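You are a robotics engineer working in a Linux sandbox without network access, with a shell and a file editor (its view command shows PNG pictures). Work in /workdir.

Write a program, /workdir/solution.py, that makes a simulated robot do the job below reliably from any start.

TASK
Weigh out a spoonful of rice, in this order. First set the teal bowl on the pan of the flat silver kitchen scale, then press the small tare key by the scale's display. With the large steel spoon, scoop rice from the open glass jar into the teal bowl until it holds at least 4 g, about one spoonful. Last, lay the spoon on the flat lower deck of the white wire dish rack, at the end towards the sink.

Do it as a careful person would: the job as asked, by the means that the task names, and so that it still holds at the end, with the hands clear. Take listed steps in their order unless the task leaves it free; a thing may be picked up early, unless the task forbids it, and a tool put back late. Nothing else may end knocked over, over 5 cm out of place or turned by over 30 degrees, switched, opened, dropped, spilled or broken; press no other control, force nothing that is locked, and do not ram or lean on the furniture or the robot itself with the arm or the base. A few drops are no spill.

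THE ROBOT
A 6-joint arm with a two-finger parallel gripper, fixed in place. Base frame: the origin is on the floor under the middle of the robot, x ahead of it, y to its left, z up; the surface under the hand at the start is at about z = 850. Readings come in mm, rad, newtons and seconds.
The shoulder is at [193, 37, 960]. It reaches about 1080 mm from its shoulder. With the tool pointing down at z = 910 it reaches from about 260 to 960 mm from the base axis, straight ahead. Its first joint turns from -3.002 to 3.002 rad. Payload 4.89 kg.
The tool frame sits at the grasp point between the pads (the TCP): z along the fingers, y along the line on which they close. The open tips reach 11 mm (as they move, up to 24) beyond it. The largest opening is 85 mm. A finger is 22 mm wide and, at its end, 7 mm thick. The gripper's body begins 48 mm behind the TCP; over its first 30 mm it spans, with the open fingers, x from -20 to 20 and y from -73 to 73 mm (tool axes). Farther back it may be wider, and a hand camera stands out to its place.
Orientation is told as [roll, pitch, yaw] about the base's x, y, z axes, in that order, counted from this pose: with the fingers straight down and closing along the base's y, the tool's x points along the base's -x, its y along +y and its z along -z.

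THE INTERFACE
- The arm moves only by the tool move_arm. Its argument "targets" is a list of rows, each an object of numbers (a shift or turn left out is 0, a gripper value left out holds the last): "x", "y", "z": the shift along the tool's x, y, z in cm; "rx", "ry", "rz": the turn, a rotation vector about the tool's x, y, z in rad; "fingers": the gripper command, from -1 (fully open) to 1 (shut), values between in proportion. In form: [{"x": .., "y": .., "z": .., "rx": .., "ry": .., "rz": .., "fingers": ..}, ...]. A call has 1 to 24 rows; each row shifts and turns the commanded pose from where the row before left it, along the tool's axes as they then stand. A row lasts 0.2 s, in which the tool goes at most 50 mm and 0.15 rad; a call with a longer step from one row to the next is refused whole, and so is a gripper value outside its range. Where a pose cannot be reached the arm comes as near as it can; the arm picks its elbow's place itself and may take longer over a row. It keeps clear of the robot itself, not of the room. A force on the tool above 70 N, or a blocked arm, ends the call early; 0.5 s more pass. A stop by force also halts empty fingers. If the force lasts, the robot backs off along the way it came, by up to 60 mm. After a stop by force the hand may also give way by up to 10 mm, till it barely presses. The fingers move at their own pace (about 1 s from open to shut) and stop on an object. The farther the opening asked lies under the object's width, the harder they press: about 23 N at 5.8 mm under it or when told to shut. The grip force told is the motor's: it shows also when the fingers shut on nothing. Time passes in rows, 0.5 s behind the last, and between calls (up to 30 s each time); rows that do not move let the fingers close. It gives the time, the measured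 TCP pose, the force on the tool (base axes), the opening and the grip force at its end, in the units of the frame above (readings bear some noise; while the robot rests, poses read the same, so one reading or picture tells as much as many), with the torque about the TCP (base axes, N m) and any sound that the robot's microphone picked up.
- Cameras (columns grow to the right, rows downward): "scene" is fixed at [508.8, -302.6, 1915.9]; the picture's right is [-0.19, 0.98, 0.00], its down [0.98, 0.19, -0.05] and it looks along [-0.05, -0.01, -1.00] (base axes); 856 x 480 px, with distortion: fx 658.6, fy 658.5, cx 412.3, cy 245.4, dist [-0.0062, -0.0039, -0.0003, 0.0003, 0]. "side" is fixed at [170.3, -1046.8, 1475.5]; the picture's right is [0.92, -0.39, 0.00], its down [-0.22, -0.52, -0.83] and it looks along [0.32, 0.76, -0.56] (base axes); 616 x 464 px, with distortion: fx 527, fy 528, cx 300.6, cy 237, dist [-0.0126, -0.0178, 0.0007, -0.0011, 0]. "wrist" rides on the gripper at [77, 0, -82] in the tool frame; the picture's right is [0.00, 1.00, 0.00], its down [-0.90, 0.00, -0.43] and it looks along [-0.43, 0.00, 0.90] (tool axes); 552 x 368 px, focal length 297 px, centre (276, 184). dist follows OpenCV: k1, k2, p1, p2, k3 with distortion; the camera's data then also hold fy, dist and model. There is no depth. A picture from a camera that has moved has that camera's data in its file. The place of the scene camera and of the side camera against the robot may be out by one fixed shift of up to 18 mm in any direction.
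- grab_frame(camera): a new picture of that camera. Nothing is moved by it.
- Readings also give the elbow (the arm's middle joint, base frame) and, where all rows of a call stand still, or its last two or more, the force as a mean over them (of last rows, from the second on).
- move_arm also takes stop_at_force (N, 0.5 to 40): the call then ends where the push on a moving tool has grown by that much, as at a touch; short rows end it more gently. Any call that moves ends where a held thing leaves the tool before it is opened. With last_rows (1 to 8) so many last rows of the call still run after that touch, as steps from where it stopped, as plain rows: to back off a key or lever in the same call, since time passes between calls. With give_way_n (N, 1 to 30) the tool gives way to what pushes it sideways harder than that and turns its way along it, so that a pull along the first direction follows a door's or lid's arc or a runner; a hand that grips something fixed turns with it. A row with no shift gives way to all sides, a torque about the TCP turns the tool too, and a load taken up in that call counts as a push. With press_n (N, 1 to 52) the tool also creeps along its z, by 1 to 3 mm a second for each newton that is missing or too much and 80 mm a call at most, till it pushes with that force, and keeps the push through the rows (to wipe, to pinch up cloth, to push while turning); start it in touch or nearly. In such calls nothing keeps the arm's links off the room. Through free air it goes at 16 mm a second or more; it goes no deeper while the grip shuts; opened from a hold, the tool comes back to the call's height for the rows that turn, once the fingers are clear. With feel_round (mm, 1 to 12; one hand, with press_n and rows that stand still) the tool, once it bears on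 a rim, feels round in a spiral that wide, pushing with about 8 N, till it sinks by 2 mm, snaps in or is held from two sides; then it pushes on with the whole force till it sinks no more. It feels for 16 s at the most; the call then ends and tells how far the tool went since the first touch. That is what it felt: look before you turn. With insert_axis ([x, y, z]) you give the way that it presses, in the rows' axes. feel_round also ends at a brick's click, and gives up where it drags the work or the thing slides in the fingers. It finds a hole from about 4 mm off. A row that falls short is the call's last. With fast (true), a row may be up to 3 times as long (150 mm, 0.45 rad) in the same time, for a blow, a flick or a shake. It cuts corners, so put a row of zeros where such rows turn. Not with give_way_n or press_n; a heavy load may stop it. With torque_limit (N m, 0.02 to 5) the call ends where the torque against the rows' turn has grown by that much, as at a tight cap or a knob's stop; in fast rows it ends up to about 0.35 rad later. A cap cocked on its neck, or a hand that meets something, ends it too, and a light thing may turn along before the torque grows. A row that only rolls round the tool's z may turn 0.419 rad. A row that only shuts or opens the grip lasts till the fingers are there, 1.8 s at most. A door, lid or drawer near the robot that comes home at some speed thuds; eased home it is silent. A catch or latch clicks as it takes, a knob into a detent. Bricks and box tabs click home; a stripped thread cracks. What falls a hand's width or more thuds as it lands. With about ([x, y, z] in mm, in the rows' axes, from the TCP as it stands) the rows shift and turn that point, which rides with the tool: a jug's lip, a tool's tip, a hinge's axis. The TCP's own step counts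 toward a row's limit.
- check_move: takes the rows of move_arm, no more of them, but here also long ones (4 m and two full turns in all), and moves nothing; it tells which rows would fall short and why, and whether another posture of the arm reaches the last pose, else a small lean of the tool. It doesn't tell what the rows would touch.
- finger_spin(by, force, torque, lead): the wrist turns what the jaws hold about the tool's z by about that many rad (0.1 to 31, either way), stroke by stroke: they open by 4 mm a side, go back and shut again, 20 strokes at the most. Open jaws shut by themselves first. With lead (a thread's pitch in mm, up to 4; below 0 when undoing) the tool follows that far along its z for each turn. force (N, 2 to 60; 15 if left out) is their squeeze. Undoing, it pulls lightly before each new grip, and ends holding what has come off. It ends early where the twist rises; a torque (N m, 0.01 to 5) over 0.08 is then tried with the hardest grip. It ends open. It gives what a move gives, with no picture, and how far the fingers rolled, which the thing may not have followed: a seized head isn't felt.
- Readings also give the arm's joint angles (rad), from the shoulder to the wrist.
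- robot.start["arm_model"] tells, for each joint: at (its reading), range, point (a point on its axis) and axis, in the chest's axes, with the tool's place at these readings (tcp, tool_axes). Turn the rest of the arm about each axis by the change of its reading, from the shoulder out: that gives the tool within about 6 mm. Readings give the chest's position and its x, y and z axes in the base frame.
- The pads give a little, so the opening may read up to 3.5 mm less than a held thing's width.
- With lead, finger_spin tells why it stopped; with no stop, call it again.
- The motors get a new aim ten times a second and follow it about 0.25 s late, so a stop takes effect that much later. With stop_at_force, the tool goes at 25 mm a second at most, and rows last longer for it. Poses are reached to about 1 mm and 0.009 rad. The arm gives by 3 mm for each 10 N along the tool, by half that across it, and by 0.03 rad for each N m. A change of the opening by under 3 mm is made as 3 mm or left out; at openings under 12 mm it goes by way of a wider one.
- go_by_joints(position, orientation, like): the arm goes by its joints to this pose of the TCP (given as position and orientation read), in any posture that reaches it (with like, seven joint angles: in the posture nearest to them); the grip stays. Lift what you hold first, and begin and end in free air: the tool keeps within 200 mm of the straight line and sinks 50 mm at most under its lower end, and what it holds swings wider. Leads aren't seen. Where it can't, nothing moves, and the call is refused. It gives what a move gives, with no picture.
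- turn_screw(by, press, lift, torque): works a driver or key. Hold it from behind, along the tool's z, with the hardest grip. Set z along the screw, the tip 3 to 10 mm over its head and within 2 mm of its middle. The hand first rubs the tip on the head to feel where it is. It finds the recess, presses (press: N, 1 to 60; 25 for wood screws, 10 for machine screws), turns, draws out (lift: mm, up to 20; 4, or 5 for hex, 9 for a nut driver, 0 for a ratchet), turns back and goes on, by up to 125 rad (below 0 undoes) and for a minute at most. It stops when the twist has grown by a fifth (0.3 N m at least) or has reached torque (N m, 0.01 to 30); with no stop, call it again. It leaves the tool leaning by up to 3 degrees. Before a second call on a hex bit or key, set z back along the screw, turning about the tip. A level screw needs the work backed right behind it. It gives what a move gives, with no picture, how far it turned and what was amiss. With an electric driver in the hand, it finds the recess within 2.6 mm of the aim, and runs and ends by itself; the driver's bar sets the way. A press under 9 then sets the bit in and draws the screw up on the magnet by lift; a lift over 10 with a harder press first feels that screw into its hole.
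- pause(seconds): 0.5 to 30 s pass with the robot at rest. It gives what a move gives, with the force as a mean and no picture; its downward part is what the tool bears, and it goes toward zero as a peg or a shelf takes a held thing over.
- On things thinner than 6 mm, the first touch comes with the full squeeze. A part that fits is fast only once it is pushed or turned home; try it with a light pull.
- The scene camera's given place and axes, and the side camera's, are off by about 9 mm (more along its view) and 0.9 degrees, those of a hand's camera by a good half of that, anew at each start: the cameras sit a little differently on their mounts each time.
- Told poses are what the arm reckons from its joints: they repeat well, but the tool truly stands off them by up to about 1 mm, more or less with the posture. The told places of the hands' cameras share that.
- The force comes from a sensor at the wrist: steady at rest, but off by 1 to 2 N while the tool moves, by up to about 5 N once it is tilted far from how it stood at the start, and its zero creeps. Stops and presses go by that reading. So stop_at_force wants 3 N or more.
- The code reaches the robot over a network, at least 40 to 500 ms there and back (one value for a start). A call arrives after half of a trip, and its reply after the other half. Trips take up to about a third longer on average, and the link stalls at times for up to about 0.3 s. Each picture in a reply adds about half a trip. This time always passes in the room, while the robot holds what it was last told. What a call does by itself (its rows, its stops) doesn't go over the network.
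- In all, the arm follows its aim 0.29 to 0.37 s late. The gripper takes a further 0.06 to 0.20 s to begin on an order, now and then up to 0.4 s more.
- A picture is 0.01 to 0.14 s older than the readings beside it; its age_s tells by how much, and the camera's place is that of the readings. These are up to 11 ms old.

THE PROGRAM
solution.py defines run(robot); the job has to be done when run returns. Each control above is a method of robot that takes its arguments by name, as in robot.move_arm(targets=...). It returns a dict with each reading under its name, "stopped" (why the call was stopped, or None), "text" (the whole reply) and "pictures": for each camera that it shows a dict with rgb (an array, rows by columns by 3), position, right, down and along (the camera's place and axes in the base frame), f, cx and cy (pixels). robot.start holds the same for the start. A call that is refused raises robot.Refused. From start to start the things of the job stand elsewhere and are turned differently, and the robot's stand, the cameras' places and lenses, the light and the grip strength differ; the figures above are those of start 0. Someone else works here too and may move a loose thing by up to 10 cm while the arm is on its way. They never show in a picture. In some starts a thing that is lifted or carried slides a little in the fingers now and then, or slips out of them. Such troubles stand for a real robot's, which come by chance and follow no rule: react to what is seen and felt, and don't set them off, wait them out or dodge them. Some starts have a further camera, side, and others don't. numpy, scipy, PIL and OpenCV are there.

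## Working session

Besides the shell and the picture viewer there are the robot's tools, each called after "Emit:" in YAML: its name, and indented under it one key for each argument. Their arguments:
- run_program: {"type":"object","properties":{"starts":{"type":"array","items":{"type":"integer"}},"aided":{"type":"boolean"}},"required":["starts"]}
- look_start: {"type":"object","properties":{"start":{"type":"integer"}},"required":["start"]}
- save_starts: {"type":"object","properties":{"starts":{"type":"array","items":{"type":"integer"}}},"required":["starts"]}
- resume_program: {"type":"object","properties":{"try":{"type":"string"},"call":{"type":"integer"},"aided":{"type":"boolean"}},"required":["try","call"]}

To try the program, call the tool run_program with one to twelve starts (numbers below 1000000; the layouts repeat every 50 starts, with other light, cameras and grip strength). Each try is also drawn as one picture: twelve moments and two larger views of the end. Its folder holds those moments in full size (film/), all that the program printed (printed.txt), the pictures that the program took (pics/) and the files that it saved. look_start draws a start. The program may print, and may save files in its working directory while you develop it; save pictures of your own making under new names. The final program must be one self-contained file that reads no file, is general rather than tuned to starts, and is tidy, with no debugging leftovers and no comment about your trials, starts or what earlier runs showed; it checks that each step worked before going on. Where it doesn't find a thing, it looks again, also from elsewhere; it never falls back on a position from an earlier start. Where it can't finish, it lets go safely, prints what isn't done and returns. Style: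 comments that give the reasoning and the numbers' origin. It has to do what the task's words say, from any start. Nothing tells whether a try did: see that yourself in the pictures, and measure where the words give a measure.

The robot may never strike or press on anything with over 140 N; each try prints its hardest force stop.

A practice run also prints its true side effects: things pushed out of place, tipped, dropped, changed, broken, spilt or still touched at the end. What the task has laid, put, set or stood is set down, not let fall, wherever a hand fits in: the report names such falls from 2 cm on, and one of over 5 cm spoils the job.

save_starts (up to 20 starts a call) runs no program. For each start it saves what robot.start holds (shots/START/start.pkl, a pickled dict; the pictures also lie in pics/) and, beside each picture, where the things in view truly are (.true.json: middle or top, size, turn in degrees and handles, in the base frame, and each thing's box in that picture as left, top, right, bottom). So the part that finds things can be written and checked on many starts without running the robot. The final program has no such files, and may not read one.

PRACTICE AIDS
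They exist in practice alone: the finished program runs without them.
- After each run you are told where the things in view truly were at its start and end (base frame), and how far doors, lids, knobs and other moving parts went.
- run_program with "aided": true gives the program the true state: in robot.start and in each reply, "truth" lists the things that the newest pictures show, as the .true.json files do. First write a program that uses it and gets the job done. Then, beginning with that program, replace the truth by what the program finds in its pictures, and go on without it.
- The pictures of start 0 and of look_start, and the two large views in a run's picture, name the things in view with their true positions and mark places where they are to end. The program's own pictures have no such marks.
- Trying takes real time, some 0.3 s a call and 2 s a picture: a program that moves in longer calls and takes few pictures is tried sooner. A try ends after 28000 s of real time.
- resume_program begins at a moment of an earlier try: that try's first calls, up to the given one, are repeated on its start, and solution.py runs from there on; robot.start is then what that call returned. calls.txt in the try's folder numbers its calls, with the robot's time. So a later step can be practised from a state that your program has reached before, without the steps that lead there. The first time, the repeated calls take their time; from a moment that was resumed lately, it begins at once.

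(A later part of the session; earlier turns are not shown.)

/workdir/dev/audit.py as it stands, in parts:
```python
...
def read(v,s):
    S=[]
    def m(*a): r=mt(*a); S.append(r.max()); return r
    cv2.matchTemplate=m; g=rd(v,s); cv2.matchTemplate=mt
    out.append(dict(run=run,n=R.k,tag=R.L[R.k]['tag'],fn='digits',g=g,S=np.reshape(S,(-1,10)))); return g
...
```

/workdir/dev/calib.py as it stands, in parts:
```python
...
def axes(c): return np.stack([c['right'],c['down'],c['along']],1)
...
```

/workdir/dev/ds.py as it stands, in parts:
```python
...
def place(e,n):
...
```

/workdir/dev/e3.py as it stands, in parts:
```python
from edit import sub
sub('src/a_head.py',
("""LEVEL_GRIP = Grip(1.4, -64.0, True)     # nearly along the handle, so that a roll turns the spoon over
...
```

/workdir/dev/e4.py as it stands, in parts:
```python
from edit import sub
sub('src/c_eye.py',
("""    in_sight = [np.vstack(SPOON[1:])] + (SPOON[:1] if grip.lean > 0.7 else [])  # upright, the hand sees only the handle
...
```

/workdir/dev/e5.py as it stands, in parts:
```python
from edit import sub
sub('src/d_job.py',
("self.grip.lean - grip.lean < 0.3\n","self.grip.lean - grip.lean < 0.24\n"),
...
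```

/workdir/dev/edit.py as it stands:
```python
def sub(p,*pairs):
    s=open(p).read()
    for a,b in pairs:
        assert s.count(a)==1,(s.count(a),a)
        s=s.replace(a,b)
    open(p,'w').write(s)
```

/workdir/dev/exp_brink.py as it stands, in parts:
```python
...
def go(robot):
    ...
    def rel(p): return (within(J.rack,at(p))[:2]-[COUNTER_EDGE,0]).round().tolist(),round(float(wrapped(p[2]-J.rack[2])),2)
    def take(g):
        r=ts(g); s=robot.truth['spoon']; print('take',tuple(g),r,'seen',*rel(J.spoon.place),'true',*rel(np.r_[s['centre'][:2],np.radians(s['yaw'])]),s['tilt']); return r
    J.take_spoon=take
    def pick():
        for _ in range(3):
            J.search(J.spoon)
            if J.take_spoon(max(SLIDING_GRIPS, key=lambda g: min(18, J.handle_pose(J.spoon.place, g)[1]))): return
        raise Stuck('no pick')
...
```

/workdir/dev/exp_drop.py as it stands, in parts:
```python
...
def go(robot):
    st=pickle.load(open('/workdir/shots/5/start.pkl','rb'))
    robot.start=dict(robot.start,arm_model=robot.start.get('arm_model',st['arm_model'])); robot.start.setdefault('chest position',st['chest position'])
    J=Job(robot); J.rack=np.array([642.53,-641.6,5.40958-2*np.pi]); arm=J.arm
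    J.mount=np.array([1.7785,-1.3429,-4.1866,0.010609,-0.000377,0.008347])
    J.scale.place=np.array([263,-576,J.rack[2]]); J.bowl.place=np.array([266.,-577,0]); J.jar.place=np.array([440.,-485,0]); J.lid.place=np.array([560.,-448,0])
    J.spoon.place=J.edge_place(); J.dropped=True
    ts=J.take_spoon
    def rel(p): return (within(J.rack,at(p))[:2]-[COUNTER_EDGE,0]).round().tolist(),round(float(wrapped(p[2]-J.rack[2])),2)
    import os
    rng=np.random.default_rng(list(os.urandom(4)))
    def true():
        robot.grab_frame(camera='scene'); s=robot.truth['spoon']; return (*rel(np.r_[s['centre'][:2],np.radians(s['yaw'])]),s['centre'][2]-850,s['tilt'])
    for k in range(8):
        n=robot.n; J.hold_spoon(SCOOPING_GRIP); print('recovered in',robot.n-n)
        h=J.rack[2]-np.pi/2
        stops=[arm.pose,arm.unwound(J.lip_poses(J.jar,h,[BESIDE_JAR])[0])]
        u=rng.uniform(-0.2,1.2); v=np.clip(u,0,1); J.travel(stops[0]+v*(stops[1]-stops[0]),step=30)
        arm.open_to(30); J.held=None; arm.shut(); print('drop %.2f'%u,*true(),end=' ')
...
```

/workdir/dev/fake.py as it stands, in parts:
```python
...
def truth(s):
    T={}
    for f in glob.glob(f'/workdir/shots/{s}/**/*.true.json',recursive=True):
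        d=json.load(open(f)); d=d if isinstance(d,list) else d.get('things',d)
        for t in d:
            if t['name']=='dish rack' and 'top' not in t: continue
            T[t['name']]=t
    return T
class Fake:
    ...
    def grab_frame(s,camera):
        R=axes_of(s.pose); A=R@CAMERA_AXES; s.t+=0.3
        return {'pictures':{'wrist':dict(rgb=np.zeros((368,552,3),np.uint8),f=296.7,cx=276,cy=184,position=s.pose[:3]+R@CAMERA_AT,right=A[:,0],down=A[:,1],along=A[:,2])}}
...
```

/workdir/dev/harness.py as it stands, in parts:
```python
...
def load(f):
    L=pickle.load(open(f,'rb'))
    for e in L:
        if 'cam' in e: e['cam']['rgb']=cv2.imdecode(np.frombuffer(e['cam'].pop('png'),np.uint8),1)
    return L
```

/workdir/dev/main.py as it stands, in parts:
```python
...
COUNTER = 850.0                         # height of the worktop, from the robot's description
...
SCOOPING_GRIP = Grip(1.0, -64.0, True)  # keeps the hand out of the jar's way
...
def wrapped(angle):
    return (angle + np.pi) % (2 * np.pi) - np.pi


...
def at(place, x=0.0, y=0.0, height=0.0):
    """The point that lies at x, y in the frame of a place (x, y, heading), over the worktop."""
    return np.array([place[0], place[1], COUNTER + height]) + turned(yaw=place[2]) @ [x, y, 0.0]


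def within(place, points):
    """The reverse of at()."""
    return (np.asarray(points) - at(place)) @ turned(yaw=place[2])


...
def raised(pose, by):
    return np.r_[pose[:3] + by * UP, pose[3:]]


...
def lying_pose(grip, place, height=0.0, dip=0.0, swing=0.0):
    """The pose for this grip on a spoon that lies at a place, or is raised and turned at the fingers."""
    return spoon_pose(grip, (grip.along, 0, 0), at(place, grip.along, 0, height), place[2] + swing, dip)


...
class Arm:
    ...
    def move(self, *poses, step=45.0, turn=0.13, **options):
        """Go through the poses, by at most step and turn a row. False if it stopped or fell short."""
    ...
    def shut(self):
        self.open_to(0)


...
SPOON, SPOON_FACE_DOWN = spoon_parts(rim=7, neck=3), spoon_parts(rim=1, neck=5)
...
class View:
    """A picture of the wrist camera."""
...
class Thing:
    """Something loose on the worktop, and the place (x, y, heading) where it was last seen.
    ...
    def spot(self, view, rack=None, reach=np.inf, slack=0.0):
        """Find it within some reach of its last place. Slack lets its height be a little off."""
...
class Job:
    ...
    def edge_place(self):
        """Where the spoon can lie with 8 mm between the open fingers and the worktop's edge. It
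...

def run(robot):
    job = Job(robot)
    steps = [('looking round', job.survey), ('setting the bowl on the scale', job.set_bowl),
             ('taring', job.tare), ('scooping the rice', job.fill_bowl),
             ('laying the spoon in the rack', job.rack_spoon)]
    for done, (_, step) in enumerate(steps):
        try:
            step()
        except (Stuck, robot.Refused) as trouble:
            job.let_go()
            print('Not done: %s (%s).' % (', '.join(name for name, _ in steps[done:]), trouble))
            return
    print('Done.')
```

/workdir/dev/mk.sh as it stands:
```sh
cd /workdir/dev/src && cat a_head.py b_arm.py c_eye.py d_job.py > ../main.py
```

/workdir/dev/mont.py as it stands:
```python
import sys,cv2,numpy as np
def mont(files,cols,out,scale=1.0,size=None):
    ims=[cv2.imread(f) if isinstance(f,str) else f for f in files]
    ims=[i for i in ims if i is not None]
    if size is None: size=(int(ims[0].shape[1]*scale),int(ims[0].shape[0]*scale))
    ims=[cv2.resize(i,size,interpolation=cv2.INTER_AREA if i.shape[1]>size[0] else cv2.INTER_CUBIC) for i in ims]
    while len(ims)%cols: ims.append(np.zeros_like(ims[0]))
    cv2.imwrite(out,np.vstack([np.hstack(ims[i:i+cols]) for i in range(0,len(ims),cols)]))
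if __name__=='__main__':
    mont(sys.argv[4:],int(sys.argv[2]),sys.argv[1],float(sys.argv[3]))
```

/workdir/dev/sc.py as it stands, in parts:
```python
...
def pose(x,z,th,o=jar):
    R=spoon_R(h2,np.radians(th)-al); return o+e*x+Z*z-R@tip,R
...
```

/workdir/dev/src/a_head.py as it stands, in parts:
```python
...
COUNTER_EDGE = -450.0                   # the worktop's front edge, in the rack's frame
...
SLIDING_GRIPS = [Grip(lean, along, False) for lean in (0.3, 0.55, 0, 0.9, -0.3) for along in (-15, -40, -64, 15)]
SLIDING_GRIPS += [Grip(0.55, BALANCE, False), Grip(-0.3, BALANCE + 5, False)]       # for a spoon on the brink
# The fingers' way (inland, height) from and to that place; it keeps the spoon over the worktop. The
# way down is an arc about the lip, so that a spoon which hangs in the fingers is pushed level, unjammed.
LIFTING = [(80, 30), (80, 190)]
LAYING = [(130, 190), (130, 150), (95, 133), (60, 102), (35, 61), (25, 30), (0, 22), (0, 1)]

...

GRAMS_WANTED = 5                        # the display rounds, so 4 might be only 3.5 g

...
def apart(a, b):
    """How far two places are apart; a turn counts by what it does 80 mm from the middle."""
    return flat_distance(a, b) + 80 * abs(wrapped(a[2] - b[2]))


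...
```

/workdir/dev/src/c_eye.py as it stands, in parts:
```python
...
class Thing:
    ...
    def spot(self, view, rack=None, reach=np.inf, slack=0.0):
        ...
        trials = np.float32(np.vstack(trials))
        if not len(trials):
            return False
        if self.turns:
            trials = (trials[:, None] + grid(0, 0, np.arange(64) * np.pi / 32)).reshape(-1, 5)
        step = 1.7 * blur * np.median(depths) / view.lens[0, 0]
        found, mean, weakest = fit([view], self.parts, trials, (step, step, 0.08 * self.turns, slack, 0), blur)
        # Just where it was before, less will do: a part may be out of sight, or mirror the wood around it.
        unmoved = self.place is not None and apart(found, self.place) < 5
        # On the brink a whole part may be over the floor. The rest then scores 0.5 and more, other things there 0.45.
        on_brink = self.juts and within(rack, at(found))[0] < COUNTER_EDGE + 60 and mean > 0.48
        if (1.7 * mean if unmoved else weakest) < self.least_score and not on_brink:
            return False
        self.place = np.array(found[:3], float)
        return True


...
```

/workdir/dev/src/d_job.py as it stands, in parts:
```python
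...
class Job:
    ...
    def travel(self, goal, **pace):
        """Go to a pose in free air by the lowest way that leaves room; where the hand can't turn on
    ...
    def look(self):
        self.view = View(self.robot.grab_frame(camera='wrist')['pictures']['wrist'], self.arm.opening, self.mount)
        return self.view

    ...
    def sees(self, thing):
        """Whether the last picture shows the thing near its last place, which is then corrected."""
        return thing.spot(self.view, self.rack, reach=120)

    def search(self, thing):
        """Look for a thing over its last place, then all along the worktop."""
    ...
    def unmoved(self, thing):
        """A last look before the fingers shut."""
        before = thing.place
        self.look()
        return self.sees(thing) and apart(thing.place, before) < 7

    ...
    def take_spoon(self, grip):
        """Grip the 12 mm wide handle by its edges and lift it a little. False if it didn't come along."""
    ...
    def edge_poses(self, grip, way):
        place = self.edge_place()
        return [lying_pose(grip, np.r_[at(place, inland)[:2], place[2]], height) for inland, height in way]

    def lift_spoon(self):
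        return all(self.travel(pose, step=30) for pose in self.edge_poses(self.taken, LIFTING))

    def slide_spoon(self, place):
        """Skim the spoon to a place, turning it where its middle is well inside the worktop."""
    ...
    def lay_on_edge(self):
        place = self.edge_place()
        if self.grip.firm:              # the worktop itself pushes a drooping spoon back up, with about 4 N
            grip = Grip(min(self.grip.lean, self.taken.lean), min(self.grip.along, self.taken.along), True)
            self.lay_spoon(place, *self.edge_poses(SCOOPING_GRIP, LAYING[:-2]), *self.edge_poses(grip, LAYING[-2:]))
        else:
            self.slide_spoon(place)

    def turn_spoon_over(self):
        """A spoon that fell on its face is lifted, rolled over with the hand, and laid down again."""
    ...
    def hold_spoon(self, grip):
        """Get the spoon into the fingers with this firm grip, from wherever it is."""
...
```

```bash
cd /workdir/dev; cp main_065.py ../solution.py; cat > t_jut3.py <<'E'
import harness,main,numpy as np,cv2
from main import *
from mont import mont
np.set_printoptions(precision=2,suppress=True)
rack=np.array([642.53,-641.6,5.40958-2*np.pi]); m=np.array([1.7785,-1.3429,-4.1866,0.010609,-0.000377,0.008347])
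L=harness.load('/workdir/runs/072_start205/log.pkl'); ims=[]
for e in L[:6]:
    print(e['n'],e['tag'][-22:],e.get('time_s'),e.get('position'),e['truth'].get('spoon',{}).get('centre'),e.get('heard'))
    if 'cam' in e and e['n']==3: ims.append(e['cam']['rgb'][...,::-1].copy())
e=harness.load('/workdir/runs/071_start205/log.pkl')[0]; print(e['time_s'],e['position'])
L=harness.load('/workdir/runs/070_start205/log.pkl')
for e in L[189:215]:
    print(e['n'],e['tag'][-28:],e.get('position',[0,0,0])[2],e.get('opening'),e.get('wrist_force'),str(e.get('stopped'))[:20],e['truth']['spoon']['centre'])
    if 'cam' in e: ims.append(e['cam']['rgb'][...,::-1].copy())
mont(ims[:6],3,'m1.png')
E
python3 t_jut3.py
```

```text
0  176.2 [552.9, -169.2, 1048.6] [514.0, -118.0, 742.0] None
1 go/hold_spoon/look None None [490.0, -83.0, 30.0] None
2 oon/search/travel/move 182.4 [582.7, -204.5, 1125.0] [594.0, -128.0, 3.0] None
3 hold_spoon/search/look None None [594.0, -128.0, 3.0] None
4 oon/search/travel/move 184.9 [589.4, -266.3, 1125.7] [594.0, -128.0, 3.0] None
5 hold_spoon/search/look None None [594.0, -128.0, 3.0] None
176.0 [552.9, -169.3, 1048.6]
189 go/shut/open_to 1051.1 0.0 [-0.9, 0.5, -3.3] None [538.0, -211.0, 852.0]
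190 go/true 0 None None None [538.0, -211.0, 852.0]
191 go/hold_spoon/look 0 None None None [538.0, -211.0, 852.0]
192 old_spoon/search/travel/move 1125.4 0.0 [0.6, -2.1, 2.5] None [538.0, -211.0, 852.0]
193 go/hold_spoon/search/look 0 None None None [538.0, -211.0, 852.0]
194 old_spoon/take_spoon/open_to 1125.1 25.8 [0.6, -1.8, 2.3] None [538.0, -211.0, 852.0]
195 e_spoon/close_in/travel/move 926.7 25.8 [-0.8, 0.2, -0.8] None [538.0, -211.0, 852.0]
196 oon/take_spoon/close_in/look 0 None None None [538.0, -211.0, 852.0]
197 o/hold_spoon/take_spoon/move 886.3 25.8 [-0.5, 0.2, -0.6] None [538.0, -211.0, 852.0]
198 _spoon/take_spoon/touch/move 876.2 25.8 [-0.8, -0.2, -0.2] stopped in row 9: th [538.0, -211.0, 852.0]
199 o/hold_spoon/take_spoon/move 876.2 25.8 [-1.0, -0.3, -0.4] None [538.0, -211.0, 852.0]
200 poon/take_spoon/unmoved/look 0 None None None [538.0, -211.0, 852.0]
201 d_spoon/take_spoon/rise/move 926.3 25.8 [-0.9, 0.5, -0.8] None [538.0, -211.0, 852.0]
202 go/hold_spoon/look 0 None None None [538.0, -211.0, 852.0]
203 old_spoon/take_spoon/open_to 926.1 25.8 [-0.4, 0.4, -1.0] None [538.0, -211.0, 852.0]
204 e_spoon/close_in/travel/move 926.1 25.8 [-0.5, -0.1, -0.7] None [538.0, -211.0, 852.0]
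205 oon/take_spoon/close_in/look 0 None None None [538.0, -211.0, 852.0]
206 o/hold_spoon/take_spoon/move 886.7 25.8 [-0.4, 0.1, -0.6] None [538.0, -211.0, 852.0]
207 _spoon/take_spoon/touch/move 876.2 25.8 [-0.4, 0.2, -0.7] stopped in row 10: t [538.0, -211.0, 852.0]
208 o/hold_spoon/take_spoon/move 876.2 25.8 [-0.3, 0.2, -0.4] None [538.0, -211.0, 852.0]
209 poon/take_spoon/unmoved/look 0 None None None [538.0, -211.0, 852.0]
210 d_spoon/take_spoon/rise/move 926.3 25.8 [-0.3, 0.2, -1.5] None [538.0, -211.0, 852.0]
211 go/hold_spoon/look 0 None None None [538.0, -211.0, 852.0]
212 old_spoon/take_spoon/open_to 926.2 25.8 [-0.4, 0.1, -1.6] None [538.0, -211.0, 852.0]
213 e_spoon/close_in/travel/move 927.1 25.8 [-1.0, -0.1, -1.2] None [538.0, -211.0, 852.0]
214 oon/take_spoon/close_in/look 0 None None None [538.0, -211.0, 852.0]
```

View /workdir/dev/m1.png

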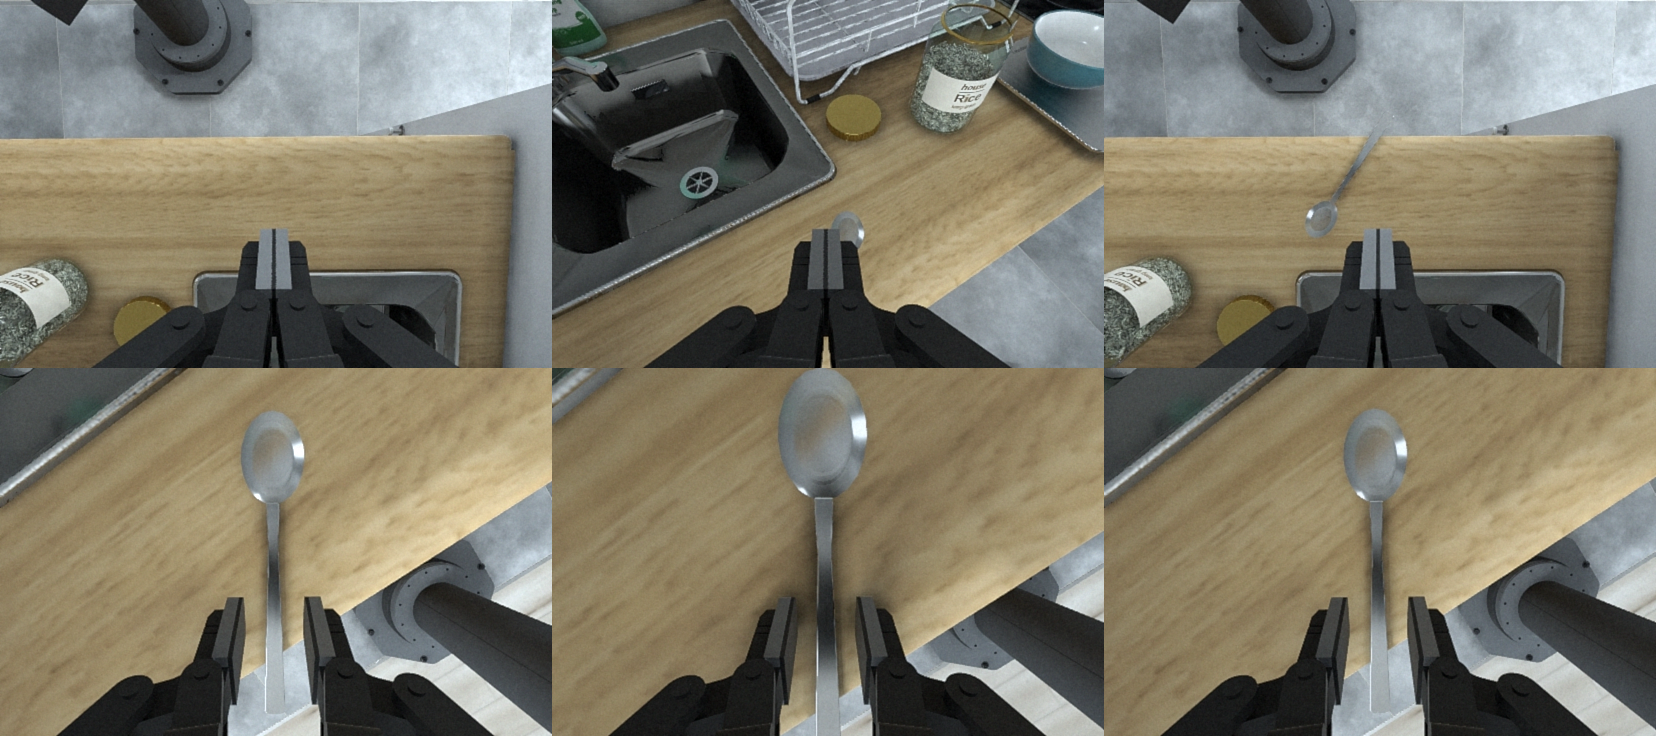

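```bash
cd /workdir/dev; cat > t_jut3.py <<'E'
import harness,main,numpy as np,cv2
from main import *
np.set_printoptions(precision=2,suppress=True)
rack=np.array([642.53,-641.6,5.40958-2*np.pi]); m=np.array([1.7785,-1.3429,-4.1866,0.010609,-0.000377,0.008347])
L=harness.load('/workdir/runs/070_start205/log.pkl'); T=np.array([538,-211,np.radians(-84)])
for n in (193,196,200,202,209):
  for parts in (SPOON,SPOON_FACE_DOWN):
    s=Thing('spoon',parts,0.3,turns=True,juts=True); s.place=T.copy(); v=View(L[n]['cam'],26,m)
    print(n,s.spot(v,rack,120),within(T,at(s.place))[:2],round(wrapped(s.place[2]-T[2]),3),end=' | ')
  print()
v=View(L[193]['cam'],0,m)
for px in ((193,273),(300,271),(300,283),(204,330),(193,330)):
    r=v.axes@np.linalg.inv(v.lens)@[*px,1]; print(px,within(rack,v.position+r*(COUNTER+3-v.position[2])/r[2]))
E
python3 t_jut3.py; python3 - <<'E'
s=open('exp_brink.py').read()
a=s.index('    def take(g):'); b=s.index('def run(robot)')
s=s[:a]+'''    e=J.edge_place(); INLAND,SWING=85,-0.3
    for h in (30,190): arm.move(*([raised(arm.pose,30)] if h==30 else []),lying_pose(SCOOPING_GRIP,np.r_[at(e,INLAND)[:2],e[2]],h,swing=SWING),step=30)
    print(arm.pose[2]-850,arm.opening); robot.pause(seconds=2); robot.grab_frame(camera='scene'); s=robot.truth['spoon']; print(*rel(np.r_[s['centre'][:2],np.radians(s['yaw'])]),s['centre'][2]-850,s['tilt'])
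'''+s[b:]
open('exp_lift.py','w').write(s)
E
cp exp_lift.py ../solution.py
```

```text
193 True [-1.52  0.23] 0.018 | 193 True [0.12 0.16] 0.015 | 
196 True [-4.39 -0.06] 0.003 | 196 True [-0.92 -0.1 ] 0.006 | 
200 True [2.52 0.08] 0.009 | 200 True [ 1.64 -0.17] -0.004 | 
202 True [-4.34  0.07] 0.003 | 202 True [-0.31  0.1 ] 0.005 | 
209 True [2.24 0.06] 0.008 | 209 True [ 2.12 -0.06] -0.0 | 
(193, 273) [-269.57  126.83    3.  ]
(300, 271) [-271.72  267.71    3.  ]
(300, 283) [-255.39  267.77    3.  ]
(204, 330) [-190.78  139.35    3.  ]
(193, 330) [-190.84  124.61    3.  ]
```

Emit:
resume_program:
  try: "065_start205"
  call: 105
  aided: true

```text
start 205: the program ran to its end; ended at 177 s after 4 calls; force stops 0; side effects: spoon is still touched; picture: runs/073_start205/film.png
truly, at the start (base frame, mm): bowl middle [704.0, -119.0, 880.0], turned -123.0 degrees; kitchen scale pan top [263.0, -576.0, 868.0], turned -140.0 degrees; kitchen scale tare button middle [155.0, -532.0, 869.0], slid to -0.0 (shut 0.0, open 2.0); spoon middle [477.0, -270.0, 853.0], turned -140.0 degrees; rice jar middle [440.0, -485.0, 924.0], turned -162.0 degrees; dish rack top [643.0, -643.0, 901.0], turned -140.0 degrees; kitchen scale middle [252.0, -562.0, 859.0], turned -140.0 degrees; hob power key middle [142.0, -662.0, 856.0], slid to -0.0 (shut 0.0, open 2.0); back ring key middle [100.0, -697.0, 856.0], slid to -0.0 (shut 0.0, open 2.0)
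truly, at the end (base frame, mm): bowl middle [266.0, -577.0, 898.0], turned -127.0 degrees; kitchen scale pan top [263.0, -576.0, 868.0], turned -140.0 degrees; kitchen scale tare button middle [155.0, -532.0, 869.0], slid to -0.0 (shut 0.0, open 2.0); spoon middle [550.0, -251.0, 1039.0], turned -96.0 degrees; rice jar middle [440.0, -485.0, 924.0], turned -162.0 degrees; dish rack top [643.0, -643.0, 901.0], turned -140.0 degrees; lid middle [560.0, -448.0, 858.0], turned 130.0 degrees
truly, parts that move: kitchen scale tare button slides from 0 (shut) to 2 (open) mm: -0 at the start, -0 to -0 on the way, -0 at the end; hob power key slides from 0 (shut) to 2 (open) mm: -0 at the start, -0 to -0 on the way, -0 at the end; back ring key slides from 0 (shut) to 2 (open) mm: -0 at the start, -0 to -0 on the way, -0 at the end; left sink cupboard door turns from 0 (shut) to 88 (open) degrees: 0 at the start, 0 to 0 on the way, 0 at the end
198.70000000000005 11.9
[91.0, 180.0] -0.8 189.0 4
calls 5 pics 0 t None real 24
```

Emit:
resume_program:
  try: "065_start205"
  call: 105
  aided: true

```text
start 205: the program ran to its end; ended at 177 s after 4 calls; force stops 0; side effects: spoon was dropped, not set down; spoon was let fall 6 cm into its place; picture: runs/074_start205/film.png
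truly, at the start (base frame, mm): bowl middle [704.0, -119.0, 880.0], turned -123.0 degrees; kitchen scale pan top [263.0, -576.0, 868.0], turned -140.0 degrees; kitchen scale tare button middle [155.0, -532.0, 869.0], slid to -0.0 (shut 0.0, open 2.0); spoon middle [477.0, -270.0, 853.0], turned -140.0 degrees; rice jar middle [440.0, -485.0, 924.0], turned -162.0 degrees; dish rack top [643.0, -643.0, 901.0], turned -140.0 degrees; kitchen scale middle [252.0, -562.0, 859.0], turned -140.0 degrees; hob power key middle [142.0, -662.0, 856.0], slid to -0.0 (shut 0.0, open 2.0); back ring key middle [100.0, -697.0, 856.0], slid to -0.0 (shut 0.0, open 2.0)
truly, at the end (base frame, mm): bowl middle [266.0, -577.0, 898.0], turned -127.0 degrees; kitchen scale pan top [263.0, -576.0, 868.0], turned -140.0 degrees; kitchen scale tare button middle [155.0, -532.0, 869.0], slid to -0.0 (shut 0.0, open 2.0); spoon middle [558.0, -213.0, 853.0], turned -104.0 degrees; rice jar middle [440.0, -485.0, 924.0], turned -162.0 degrees; dish rack top [643.0, -643.0, 901.0], turned -140.0 degrees; lid middle [560.0, -448.0, 858.0], turned 130.0 degrees
truly, parts that move: kitchen scale tare button slides from 0 (shut) to 2 (open) mm: -0 at the start, -0 to -0 on the way, -0 at the end; hob power key slides from 0 (shut) to 2 (open) mm: -0 at the start, -0 to -0 on the way, -0 at the end; back ring key slides from 0 (shut) to 2 (open) mm: -0 at the start, -0 to -0 on the way, -0 at the end; left sink cupboard door turns from 0 (shut) to 88 (open) degrees: 0 at the start, 0 to 0 on the way, 0 at the end
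STOP 2 go/move stopped in row 6: the held thing left the tool; the commanded pose is now the measured one
189.0999999999999 0.0
[67.0, 210.0] -0.94 3.0 0
calls 5 pics 0 t None real 18
```

Emit:
resume_program:
  try: "065_start205"
  call: 105
  aided: true

```text
start 205: the program ran to its end; ended at 177 s after 4 calls; force stops 0; side effects: spoon is still touched; picture: runs/075_start205/film.png
truly, at the start (base frame, mm): bowl middle [704.0, -119.0, 880.0], turned -123.0 degrees; kitchen scale pan top [263.0, -576.0, 868.0], turned -140.0 degrees; kitchen scale tare button middle [155.0, -532.0, 869.0], slid to -0.0 (shut 0.0, open 2.0); spoon middle [477.0, -270.0, 853.0], turned -140.0 degrees; rice jar middle [440.0, -485.0, 924.0], turned -162.0 degrees; dish rack top [643.0, -643.0, 901.0], turned -140.0 degrees; kitchen scale middle [252.0, -562.0, 859.0], turned -140.0 degrees; hob power key middle [142.0, -662.0, 856.0], slid to -0.0 (shut 0.0, open 2.0); back ring key middle [100.0, -697.0, 856.0], slid to -0.0 (shut 0.0, open 2.0)
truly, at the end (base frame, mm): bowl middle [266.0, -577.0, 898.0], turned -127.0 degrees; kitchen scale pan top [263.0, -576.0, 868.0], turned -140.0 degrees; kitchen scale tare button middle [155.0, -532.0, 869.0], slid to -0.0 (shut 0.0, open 2.0); spoon middle [549.0, -251.0, 1040.0], turned -96.0 degrees; rice jar middle [440.0, -485.0, 924.0], turned -162.0 degrees; dish rack top [643.0, -643.0, 901.0], turned -140.0 degrees; lid middle [560.0, -448.0, 858.0], turned 130.0 degrees
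truly, parts that move: kitchen scale tare button slides from 0 (shut) to 2 (open) mm: -0 at the start, -0 to -0 on the way, -0 at the end; hob power key slides from 0 (shut) to 2 (open) mm: -0 at the start, -0 to -0 on the way, -0 at the end; back ring key slides from 0 (shut) to 2 (open) mm: -0 at the start, -0 to -0 on the way, -0 at the end; left sink cupboard door turns from 0 (shut) to 88 (open) degrees: 0 at the start, 0 to 0 on the way, 0 at the end
198.29999999999995 11.9
[90.0, 179.0] -0.8 190.0 3
calls 5 pics 0 t None real 22
```

```bash
cd /workdir/dev; python3 - <<'E'
from edit import sub
sub('src/a_head.py',('''# The fingers' way (inland, height) from and to that place; it keeps the spoon over the worktop. The
# way down is an arc about the lip, so that a spoon which hangs in the fingers is pushed level, unjammed.
LIFTING = [(80, 30), (80, 190)]
''','''# The fingers' way (inland, height) down to that place; it keeps the spoon over the worktop. It is
# an arc about the lip, so that a spoon which hangs in the fingers is pushed level, unjammed.
'''))
sub('src/d_job.py',('''        return all(self.travel(pose, step=30) for pose in self.edge_poses(self.taken, LIFTING))
''','''        """Lift it with all of it over the 180 mm of wood between the worktop's edge and the sink's rim."""
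        y = within(self.rack, at(self.edge_place()))[1] - 55
        place = np.r_[at(self.rack, COUNTER_EDGE + 90, y)[:2], self.rack[2] - 0.8]
        return all(self.travel(lying_pose(self.taken, place, height), step=30) for height in (30, 190))
'''),
('''        """A last look before the fingers shut."""''','''        """A last look before the fingers shut; from so close, a face-down spoon seems shifted by 7 mm."""'''),
("apart(thing.place, before) < 7","apart(thing.place, before) < 12"))
sub('exp_drop.py',("u=rng.uniform(-0.2,1.2)","u=rng.uniform(-0.3,0.5)"))
E
sh mk.sh; awk 'length>120' main.py; timeout 560 python3 fake.py "[0]" "range(0,50,2)" | cut -c1-70; cp exp_drop.py ../solution.py
```

```text
0 0 None Done. 543 (-3, 'trial/run/tare/touch') {'miss scale': 1, 'mis
2 0 None Done. 445 (-3, 'trial/run/tare/touch') {'miss scale': 2, 'mis
4 0 None Done. 491 (-3, 'trial/run/tare/touch') {'miss scale': 1, 'mis
6 0 None Done. 385 (-3, 'trial/run/tare/touch') {'miss scale': 2, 'now
8 0 None Done. 397 (-3, 'trial/run/tare/touch') {'miss scale': 1, 'mis
10 0 None Done. 492 (-3, 'trial/run/tare/touch') {'miss scale': 1, 'mi
12 0 None Done. 494 (-3, 'trial/run/tare/touch') {'miss scale': 1, 'mi
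14 0 None Done. 538 (-3, 'trial/run/tare/touch') {'miss scale': 2, 'mi
16 0 None Done. 439 (-3, 'trial/run/tare/touch') {'miss scale': 1, 'mi
18 0 None Done. 439 (-3, 'trial/run/tare/touch') {'miss scale': 1, 'miTraceback (most recent call last):
  File "/workdir/dev/fake.py", line 88, in <module>
    for k in eval(sys.argv[2]): trial(k,seed)
                                ~~~~~^^^^^^^^
  File "/workdir/dev/fake.py", line 66, in trial
    F=Fake(k,np.random.default_rng(seed*100+k),seed>0); log=collections.Counter()
  File "/workdir/dev/fake.py", line 15, in __init__
    s.start=pickle.load(open(f'/workdir/shots/{k}/start.pkl','rb')); T=truth(k); s.rng=rng
                        ~~~~^^^^^^^^^^^^^^^^^^^^^^^^^^^^^^^^^^^^^^
FileNotFoundError: [Errno 2] No such file or directory: '/workdir/shots/20/start.pkl'
```

Emit:
resume_program:
  try: "065_start205"
  call: 103
  aided: true

```text
start 205: the program ran to its end; ended at 747 s after 364 calls; force stops 0; side effects: spoon was dropped, not set down; spoon was let fall 22 cm into its place; picture: runs/076_start205/film.png
truly, at the start (base frame, mm): bowl middle [704.0, -119.0, 880.0], turned -123.0 degrees; kitchen scale pan top [263.0, -576.0, 868.0], turned -140.0 degrees; kitchen scale tare button middle [155.0, -532.0, 869.0], slid to -0.0 (shut 0.0, open 2.0); spoon middle [477.0, -270.0, 853.0], turned -140.0 degrees; rice jar middle [440.0, -485.0, 924.0], turned -162.0 degrees; dish rack top [643.0, -643.0, 901.0], turned -140.0 degrees; kitchen scale middle [252.0, -562.0, 859.0], turned -140.0 degrees; hob power key middle [142.0, -662.0, 856.0], slid to -0.0 (shut 0.0, open 2.0); back ring key middle [100.0, -697.0, 856.0], slid to -0.0 (shut 0.0, open 2.0)
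truly, at the end (base frame, mm): bowl middle [266.0, -577.0, 898.0], turned -127.0 degrees; kitchen scale pan top [263.0, -576.0, 868.0], turned -140.0 degrees; kitchen scale tare button middle [155.0, -532.0, 869.0], slid to -0.0 (shut 0.0, open 2.0); spoon middle [512.0, -231.0, 853.0], turned -102.0 degrees; rice jar middle [440.0, -485.0, 924.0], turned -162.0 degrees; dish rack top [643.0, -643.0, 901.0], turned -140.0 degrees; lid middle [560.0, -448.0, 858.0], turned 130.0 degrees; kitchen scale middle [252.0, -562.0, 859.0], turned -140.0 degrees
truly, parts that move: kitchen scale tare button slides from 0 (shut) to 2 (open) mm: -0 at the start, -0 to 2 on the way, -0 at the end; hob power key slides from 0 (shut) to 2 (open) mm: -0 at the start, -0 to -0 on the way, -0 at the end; back ring key slides from 0 (shut) to 2 (open) mm: -0 at the start, -0 to -0 on the way, -0 at the end; front ring key slides from 0 (shut) to 2 (open) mm: -0 at the start, -0 to -0 on the way, -0 at the end; hob minus key slides from 0 (shut) to 2 (open) mm: -0 at the start, -0 to -0 on the way, -0 at the end; tap spout turns from -28 (shut) to 28 (open) degrees: 0 at the start, 0 to 0 on the way, 0 at the end; left sink cupboard door turns from 0 (shut) to 88 (open) degrees: 0 at the start, 0 to 0 on the way, 0 at the end; cutlery drawer slides from 0 (shut) to 350 (open) mm: 0 at the start, 0 to 0 on the way, 0 at the end
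STOP 14 go/hold_spoon/lift_spoon/<genexpr>/travel/move stopped in row 8: the held thing left the tool; the commanded pose is now the measured one
The spoon slipped out with the hand 198 mm high.
STOP 27 go/hold_spoon/lay_on_edge/slide_spoon/move stopped in row 8: the held thing left the tool; the commanded pose is now the measured one
The spoon slipped out with the hand 30 mm high.
recovered in 57
drop -0.28 [68.0, 193.0] -0.84 3.0 0 STOP 74 go/hold_spoon/lay_on_edge/slide_spoon/move stopped in row 9: the held thing left the tool; the commanded pose is now the measured one
The spoon slipped out with the hand 30 mm high.
recovered in 43
HEARD thud go/open_to 106
drop -0.02 [69.0, 200.0] -0.8 3.0 0 recovered in 31
drop 0.07 [76.0, 178.0] -0.89 3.0 0 STOP 156 go/hold_spoon/lay_on_edge/slide_spoon/move stopped in row 9: the held thing left the tool; the commanded pose is now the measured one
The spoon slipped out with the hand 30 mm high.
STOP 168 go/hold_spoon/lay_on_edge/slide_spoon/move stopped in row 2: the held thing left the tool; the commanded pose is now the measured one
The spoon slipped out with the hand 30 mm high.
recovered in 55
HEARD thud go/open_to 200
drop -0.21 [70.0, 199.0] -0.8 3.0 0 recovered in 31
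HEARD thud go/open_to 235
drop 0.19 [71.0, 155.0] -1.19 3.0 0 recovered in 31
HEARD thud go/open_to 270
drop 0.40 [51.0, 164.0] -0.91 3.0 179 "/workdir/dev/main.py", line 1085, in hold_spoon
    raise Stuck('the spoon would not stay in the fingers')
main.Stuck: the spoon would not stay in the fingers

calls 365 pics 102 t 747.0 real 1433
```

```bash
cd /workdir/dev; cp main_065.py ../solution.py; cat > t_jut3.py <<'E'
import harness,main,numpy as np,cv2
from main import *
from mont import mont
np.set_printoptions(precision=1,suppress=True)
rack=np.array([642.53,-641.6,5.40958-2*np.pi]); m=np.array([1.7785,-1.3429,-4.1866,0.010609,-0.000377,0.008347])
L=harness.load('/workdir/runs/076_start205/log.pkl'); ims=[]; s=Thing('spoon',SPOON,0.3,turns=True,juts=True)
for e in L[274:330]:
    op=e.get('opening',26 if e['n']==274 else None) or (op if 'opening' not in e else 0)
    if 'cam' in e:
        t=e['truth']['spoon']; ok=s.spot(View(e['cam'],op,m),rack,120 if s.place is not None else np.inf)
        print(e['n'],e['tag'][-28:],within(rack,t['centre'])-[COUNTER_EDGE,0,0],t['tilt'],ok,ok and within(rack,at(s.place))[:2]-[COUNTER_EDGE,0]); ims.append(e['cam']['rgb'][...,::-1].copy())
mont(ims[2:8],3,'m1.png',0.8)
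E
python3 t_jut3.py
```

```text
275 go/hold_spoon/search/look [ 51.4 163.6   3. ] 179 True [ 49.7 165.2]
278 oon/take_spoon/close_in/look [ 51.4 163.6   3. ] 179 True [ 48.8 166.8]
282 poon/take_spoon/unmoved/look [ 51.4 163.6   3. ] 179 False False
284 go/hold_spoon/look [ 51.4 163.6   3. ] 179 True [ 48.9 166.7]
287 oon/take_spoon/close_in/look [ 51.4 163.6   3. ] 179 True [ 48.5 166.7]
291 poon/take_spoon/unmoved/look [ 51.4 163.6   3. ] 179 False False
293 go/hold_spoon/look [ 51.4 163.6   3. ] 179 True [ 48.7 167. ]
296 oon/take_spoon/close_in/look [ 51.4 163.6   3. ] 179 True [ 48.9 166.6]
300 poon/take_spoon/unmoved/look [ 51.4 163.6   3. ] 179 False False
302 go/hold_spoon/look [ 51.4 163.6   3. ] 179 True [ 48.5 167.2]
305 oon/take_spoon/close_in/look [ 51.4 163.6   3. ] 179 True [ 49. 167.]
309 poon/take_spoon/unmoved/look [ 51.4 163.6   3. ] 179 False False
311 go/hold_spoon/look [ 51.4 163.6   3. ] 179 True [ 48.5 167.1]
314 oon/take_spoon/close_in/look [ 51.4 163.6   3. ] 179 True [ 49.  166.6]
318 poon/take_spoon/unmoved/look [ 51.4 163.6   3. ] 179 False False
320 go/hold_spoon/look [ 51.4 163.6   3. ] 179 True [ 49.  166.4]
323 oon/take_spoon/close_in/look [ 51.4 163.6   3. ] 179 True [ 48.7 167.1]
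327 poon/take_spoon/unmoved/look [ 51.4 163.6   3. ] 179 False False
329 go/hold_spoon/look [ 51.4 163.6   3. ] 179 True [ 48.4 167.2]
```

```bash
cd /workdir/dev; python3 - <<'E'
from edit import sub
sub('src/c_eye.py',("apart(found, self.place) < 5","apart(found, self.place) < SAME_PLACE"))
sub('src/a_head.py',('''GRAMS_WANTED = 5 ''','''SAME_PLACE = 12                         # from close by, a spoon that lies on its face seems shifted by 7 mm
GRAMS_WANTED = 5 '''))
sub('src/d_job.py',("; from so close, a face-down spoon seems shifted by 7 mm.","."),("apart(thing.place, before) < 12","apart(thing.place, before) < SAME_PLACE"))
s=open('exp_brink.py').read()
a=s.index('    def pick():'); b=s.index('def run(robot)')
s=s[:a]+'''    J.hold_spoon(SCOOPING_GRIP); print('held',J.grip,robot.truth['spoon']['tilt'])
    for k in range(2):                   # lay it face down on purpose, push it inland, and recover again
        J.lay_on_edge(); J.look(); J.sees(J.spoon); J.turn_spoon_over(); J.look(); J.sees(J.spoon) or J.search(J.spoon)
        assert J.take_spoon(SLIDING_GRIPS[0]); J.slide_spoon(np.r_[at(J.rack,-360,120)[:2],J.rack[2]+(-1.6,2.0)[k]])
        print('again'); J.hold_spoon(SCOOPING_GRIP); print('held',J.grip,robot.truth['spoon']['tilt'])
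'''+s[b:]
open('exp_fd.py','w').write(s)
E
sh mk.sh; python3 t_jut3.py | head -4; cp exp_fd.py ../solution.py; grep -n "" ../runs/076_start205/calls.txt | sed -n 372,379p
```

```text
275 go/hold_spoon/search/look [ 51.4 163.6   3. ] 179 True [ 49.7 165.2]
278 oon/take_spoon/close_in/look [ 51.4 163.6   3. ] 179 True [ 48.8 166.8]
282 poon/take_spoon/unmoved/look [ 51.4 163.6   3. ] 179 True [ 53.4 161.5]
284 go/hold_spoon/look [ 51.4 163.6   3. ] 179 True [ 48.9 166.7]
372:372 614.1 s move_arm
373:373 615.5 s move_arm
374:374 617.1 s move_arm
375:375 617.4 s grab_frame
376:376 617.7 s grab_frame
377:377 622.5 s move_arm
378:378 622.7 s grab_frame
379:379 625.0 s move_arm
```

Emit:
resume_program:
  try: "076_start205"
  call: 374
  aided: true

```text
start 205: the program ran to its end; ended at 658 s after 17 calls; force stops 0; side effects: spoon on the floor; spoon was dropped, not set down; picture: runs/077_start205/film.png
truly, at the start (base frame, mm): bowl middle [704.0, -119.0, 880.0], turned -123.0 degrees; kitchen scale pan top [263.0, -576.0, 868.0], turned -140.0 degrees; kitchen scale tare button middle [155.0, -532.0, 869.0], slid to -0.0 (shut 0.0, open 2.0); spoon middle [477.0, -270.0, 853.0], turned -140.0 degrees; rice jar middle [440.0, -485.0, 924.0], turned -162.0 degrees; dish rack top [643.0, -643.0, 901.0], turned -140.0 degrees; kitchen scale middle [252.0, -562.0, 859.0], turned -140.0 degrees; hob power key middle [142.0, -662.0, 856.0], slid to -0.0 (shut 0.0, open 2.0); back ring key middle [100.0, -697.0, 856.0], slid to -0.0 (shut 0.0, open 2.0)
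truly, at the end (base frame, mm): bowl middle [266.0, -577.0, 898.0], turned -127.0 degrees; kitchen scale pan top [263.0, -576.0, 868.0], turned -140.0 degrees; kitchen scale tare button middle [155.0, -532.0, 869.0], slid to -0.0 (shut 0.0, open 2.0); spoon middle [723.0, 153.0, 3.0], turned 95.0 degrees; rice jar middle [440.0, -485.0, 924.0], turned -162.0 degrees; dish rack top [643.0, -643.0, 901.0], turned -140.0 degrees; lid middle [560.0, -448.0, 858.0], turned 130.0 degrees; kitchen scale middle [252.0, -562.0, 859.0], turned -140.0 degrees; dish rack middle [585.0, -731.0, 988.0], turned -140.0 degrees
truly, parts that move: kitchen scale tare button slides from 0 (shut) to 2 (open) mm: -0 at the start, -0 to -0 on the way, -0 at the end; hob power key slides from 0 (shut) to 2 (open) mm: -0 at the start, -0 to -0 on the way, -0 at the end; back ring key slides from 0 (shut) to 2 (open) mm: -0 at the start, -0 to -0 on the way, -0 at the end; left sink cupboard door turns from 0 (shut) to 88 (open) degrees: 0 at the start, 0 to 0 on the way, -0 at the end; front ring key slides from 0 (shut) to 2 (open) mm: -0 at the start, -0 to -0 on the way, -0 at the end; hob minus key slides from 0 (shut) to 2 (open) mm: -0 at the start, -0 to -0 on the way, -0 at the end; tap spout turns from -28 (shut) to 28 (open) degrees: 0 at the start, 0 to 0 on the way, 0 at the end; kitchen tap turns from 0 (shut) to 28 (open) degrees: -0 at the start, -0 to -0 on the way, -0 at the end
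^^^^^^^
  File "/workdir/dev/main.py", line 748, in search
    raise Stuck('the %s is nowhere in sight' % thing.name)
main.Stuck: the spoon is nowhere in sight

calls 18 pics 9 t None real 82
```

```bash
cd /workdir/dev; python3 - <<'E'
import harness
L=harness.load('/workdir/runs/077_start205/log.pkl')
print([(e['n'],e['tag'][-16:],e['truth'].get('spoon',{}).get('centre')) for e in L if 'spoon' in e['truth']][:1], [round(e['position'][2]) for e in L if 'position' in e])
E
```

```text
[(0, '', [723.0, 153.0, 3.0])] [1113, 1124, 1125, 1126, 1125, 1125, 1127, 1125, 1125]
```

Emit:
resume_program:
  try: "065_start205"
  call: 103
  aided: true

```text
start 205: the program ran to its end; ended at 497 s after 190 calls; force stops 0; side effects: spoon is still touched; picture: runs/078_start205/film.png
truly, at the start (base frame, mm): bowl middle [704.0, -119.0, 880.0], turned -123.0 degrees; kitchen scale pan top [263.0, -576.0, 868.0], turned -140.0 degrees; kitchen scale tare button middle [155.0, -532.0, 869.0], slid to -0.0 (shut 0.0, open 2.0); spoon middle [477.0, -270.0, 853.0], turned -140.0 degrees; rice jar middle [440.0, -485.0, 924.0], turned -162.0 degrees; dish rack top [643.0, -643.0, 901.0], turned -140.0 degrees; kitchen scale middle [252.0, -562.0, 859.0], turned -140.0 degrees; hob power key middle [142.0, -662.0, 856.0], slid to -0.0 (shut 0.0, open 2.0); back ring key middle [100.0, -697.0, 856.0], slid to -0.0 (shut 0.0, open 2.0)
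truly, at the end (base frame, mm): bowl middle [266.0, -577.0, 898.0], turned -127.0 degrees; kitchen scale pan top [263.0, -576.0, 868.0], turned -140.0 degrees; kitchen scale tare button middle [155.0, -532.0, 869.0], slid to -0.0 (shut 0.0, open 2.0); spoon middle [550.0, -250.0, 1043.0], turned -96.0 degrees; rice jar middle [440.0, -485.0, 924.0], turned -162.0 degrees; dish rack top [643.0, -643.0, 901.0], turned -140.0 degrees; lid middle [560.0, -448.0, 858.0], turned 130.0 degrees
truly, parts that move: kitchen scale tare button slides from 0 (shut) to 2 (open) mm: -0 at the start, -0 to -0 on the way, -0 at the end; hob power key slides from 0 (shut) to 2 (open) mm: -0 at the start, -0 to -0 on the way, -0 at the end; back ring key slides from 0 (shut) to 2 (open) mm: -0 at the start, -0 to -0 on the way, -0 at the end; left sink cupboard door turns from 0 (shut) to 88 (open) degrees: 0 at the start, 0 to 0 on the way, 0 at the end
take (1.0, -64.0, True) True seen [28.0, 234.0] -0.49 true [29.0, 233.0] -0.49 0
STOP 13 go/hold_spoon/lift_spoon/<genexpr>/travel/move stopped in row 5: the held thing left the tool; the commanded pose is now the measured one
The spoon slipped out with the hand 38 mm high.
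take (0.3, -15, False) True seen [84.0, 186.0] -0.8 true [84.0, 186.0] -0.8 0
STOP 39 go/hold_spoon/take/take_spoon/move stopped in row 3: the held thing left the tool; the commanded pose is now the measured one
take (1.0, -64.0, True) False seen [27.0, 235.0] -0.49 true [27.0, 235.0] -0.49 0
take (1.0, -64.0, True) True seen [27.0, 236.0] -0.49 true [27.0, 235.0] -0.49 0
held Grip(lean=1.0666880876167477, along=np.float64(-63.75), firm=True) 4
STOP 74 go/turn_spoon_over/take/take_spoon/move stopped in row 3: the held thing left the tool; the commanded pose is now the measured one
take (1.0, -64.0, True) False seen [34.0, 231.0] -0.5 true [20.0, 234.0] -0.45 0
take (0.3, -15, False) True seen [20.0, 234.0] -0.47 true [20.0, 234.0] -0.45 0
again
take (0.3, -15, False) True seen [90.0, 121.0] -1.59 true [89.0, 120.0] -1.59 0
STOP 118 go/hold_spoon/take/take_spoon/move stopped in row 3: the held thing left the tool; the commanded pose is now the measured one
take (1.0, -64.0, True) False seen [28.0, 235.0] -0.5 true [26.0, 237.0] -0.49 0
take (1.0, -64.0, True) True seen [25.0, 238.0] -0.48 true [25.0, 236.0] -0.49 0
held Grip(lean=1.0326627571789333, along=np.float64(-62.5), firm=True) 2
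take (1.0, -64.0, True) False seen [33.0, 233.0] -0.5 true [28.0, 235.0] -0.51 0
take (0.3, -15, False) True seen [27.0, 236.0] -0.5 true [28.0, 235.0] -0.51 0
STOP 157 go/slide_spoon/move stopped in row 11: the held thing left the tool; the commanded pose is now the measured one
The spoon slipped out with the hand 30 mm high.
again
take (0.3, -15, False) True seen [83.0, 118.0] 2.12 true [83.0, 119.0] 2.13 0
take (1.0, -64.0, True) True seen [28.0, 235.0] -0.49 true [29.0, 235.0] -0.49 0
held Grip(lean=0.9889842720483949, along=np.float64(-62.5), firm=True) 0
calls 191 pics 51 t None real 795
```

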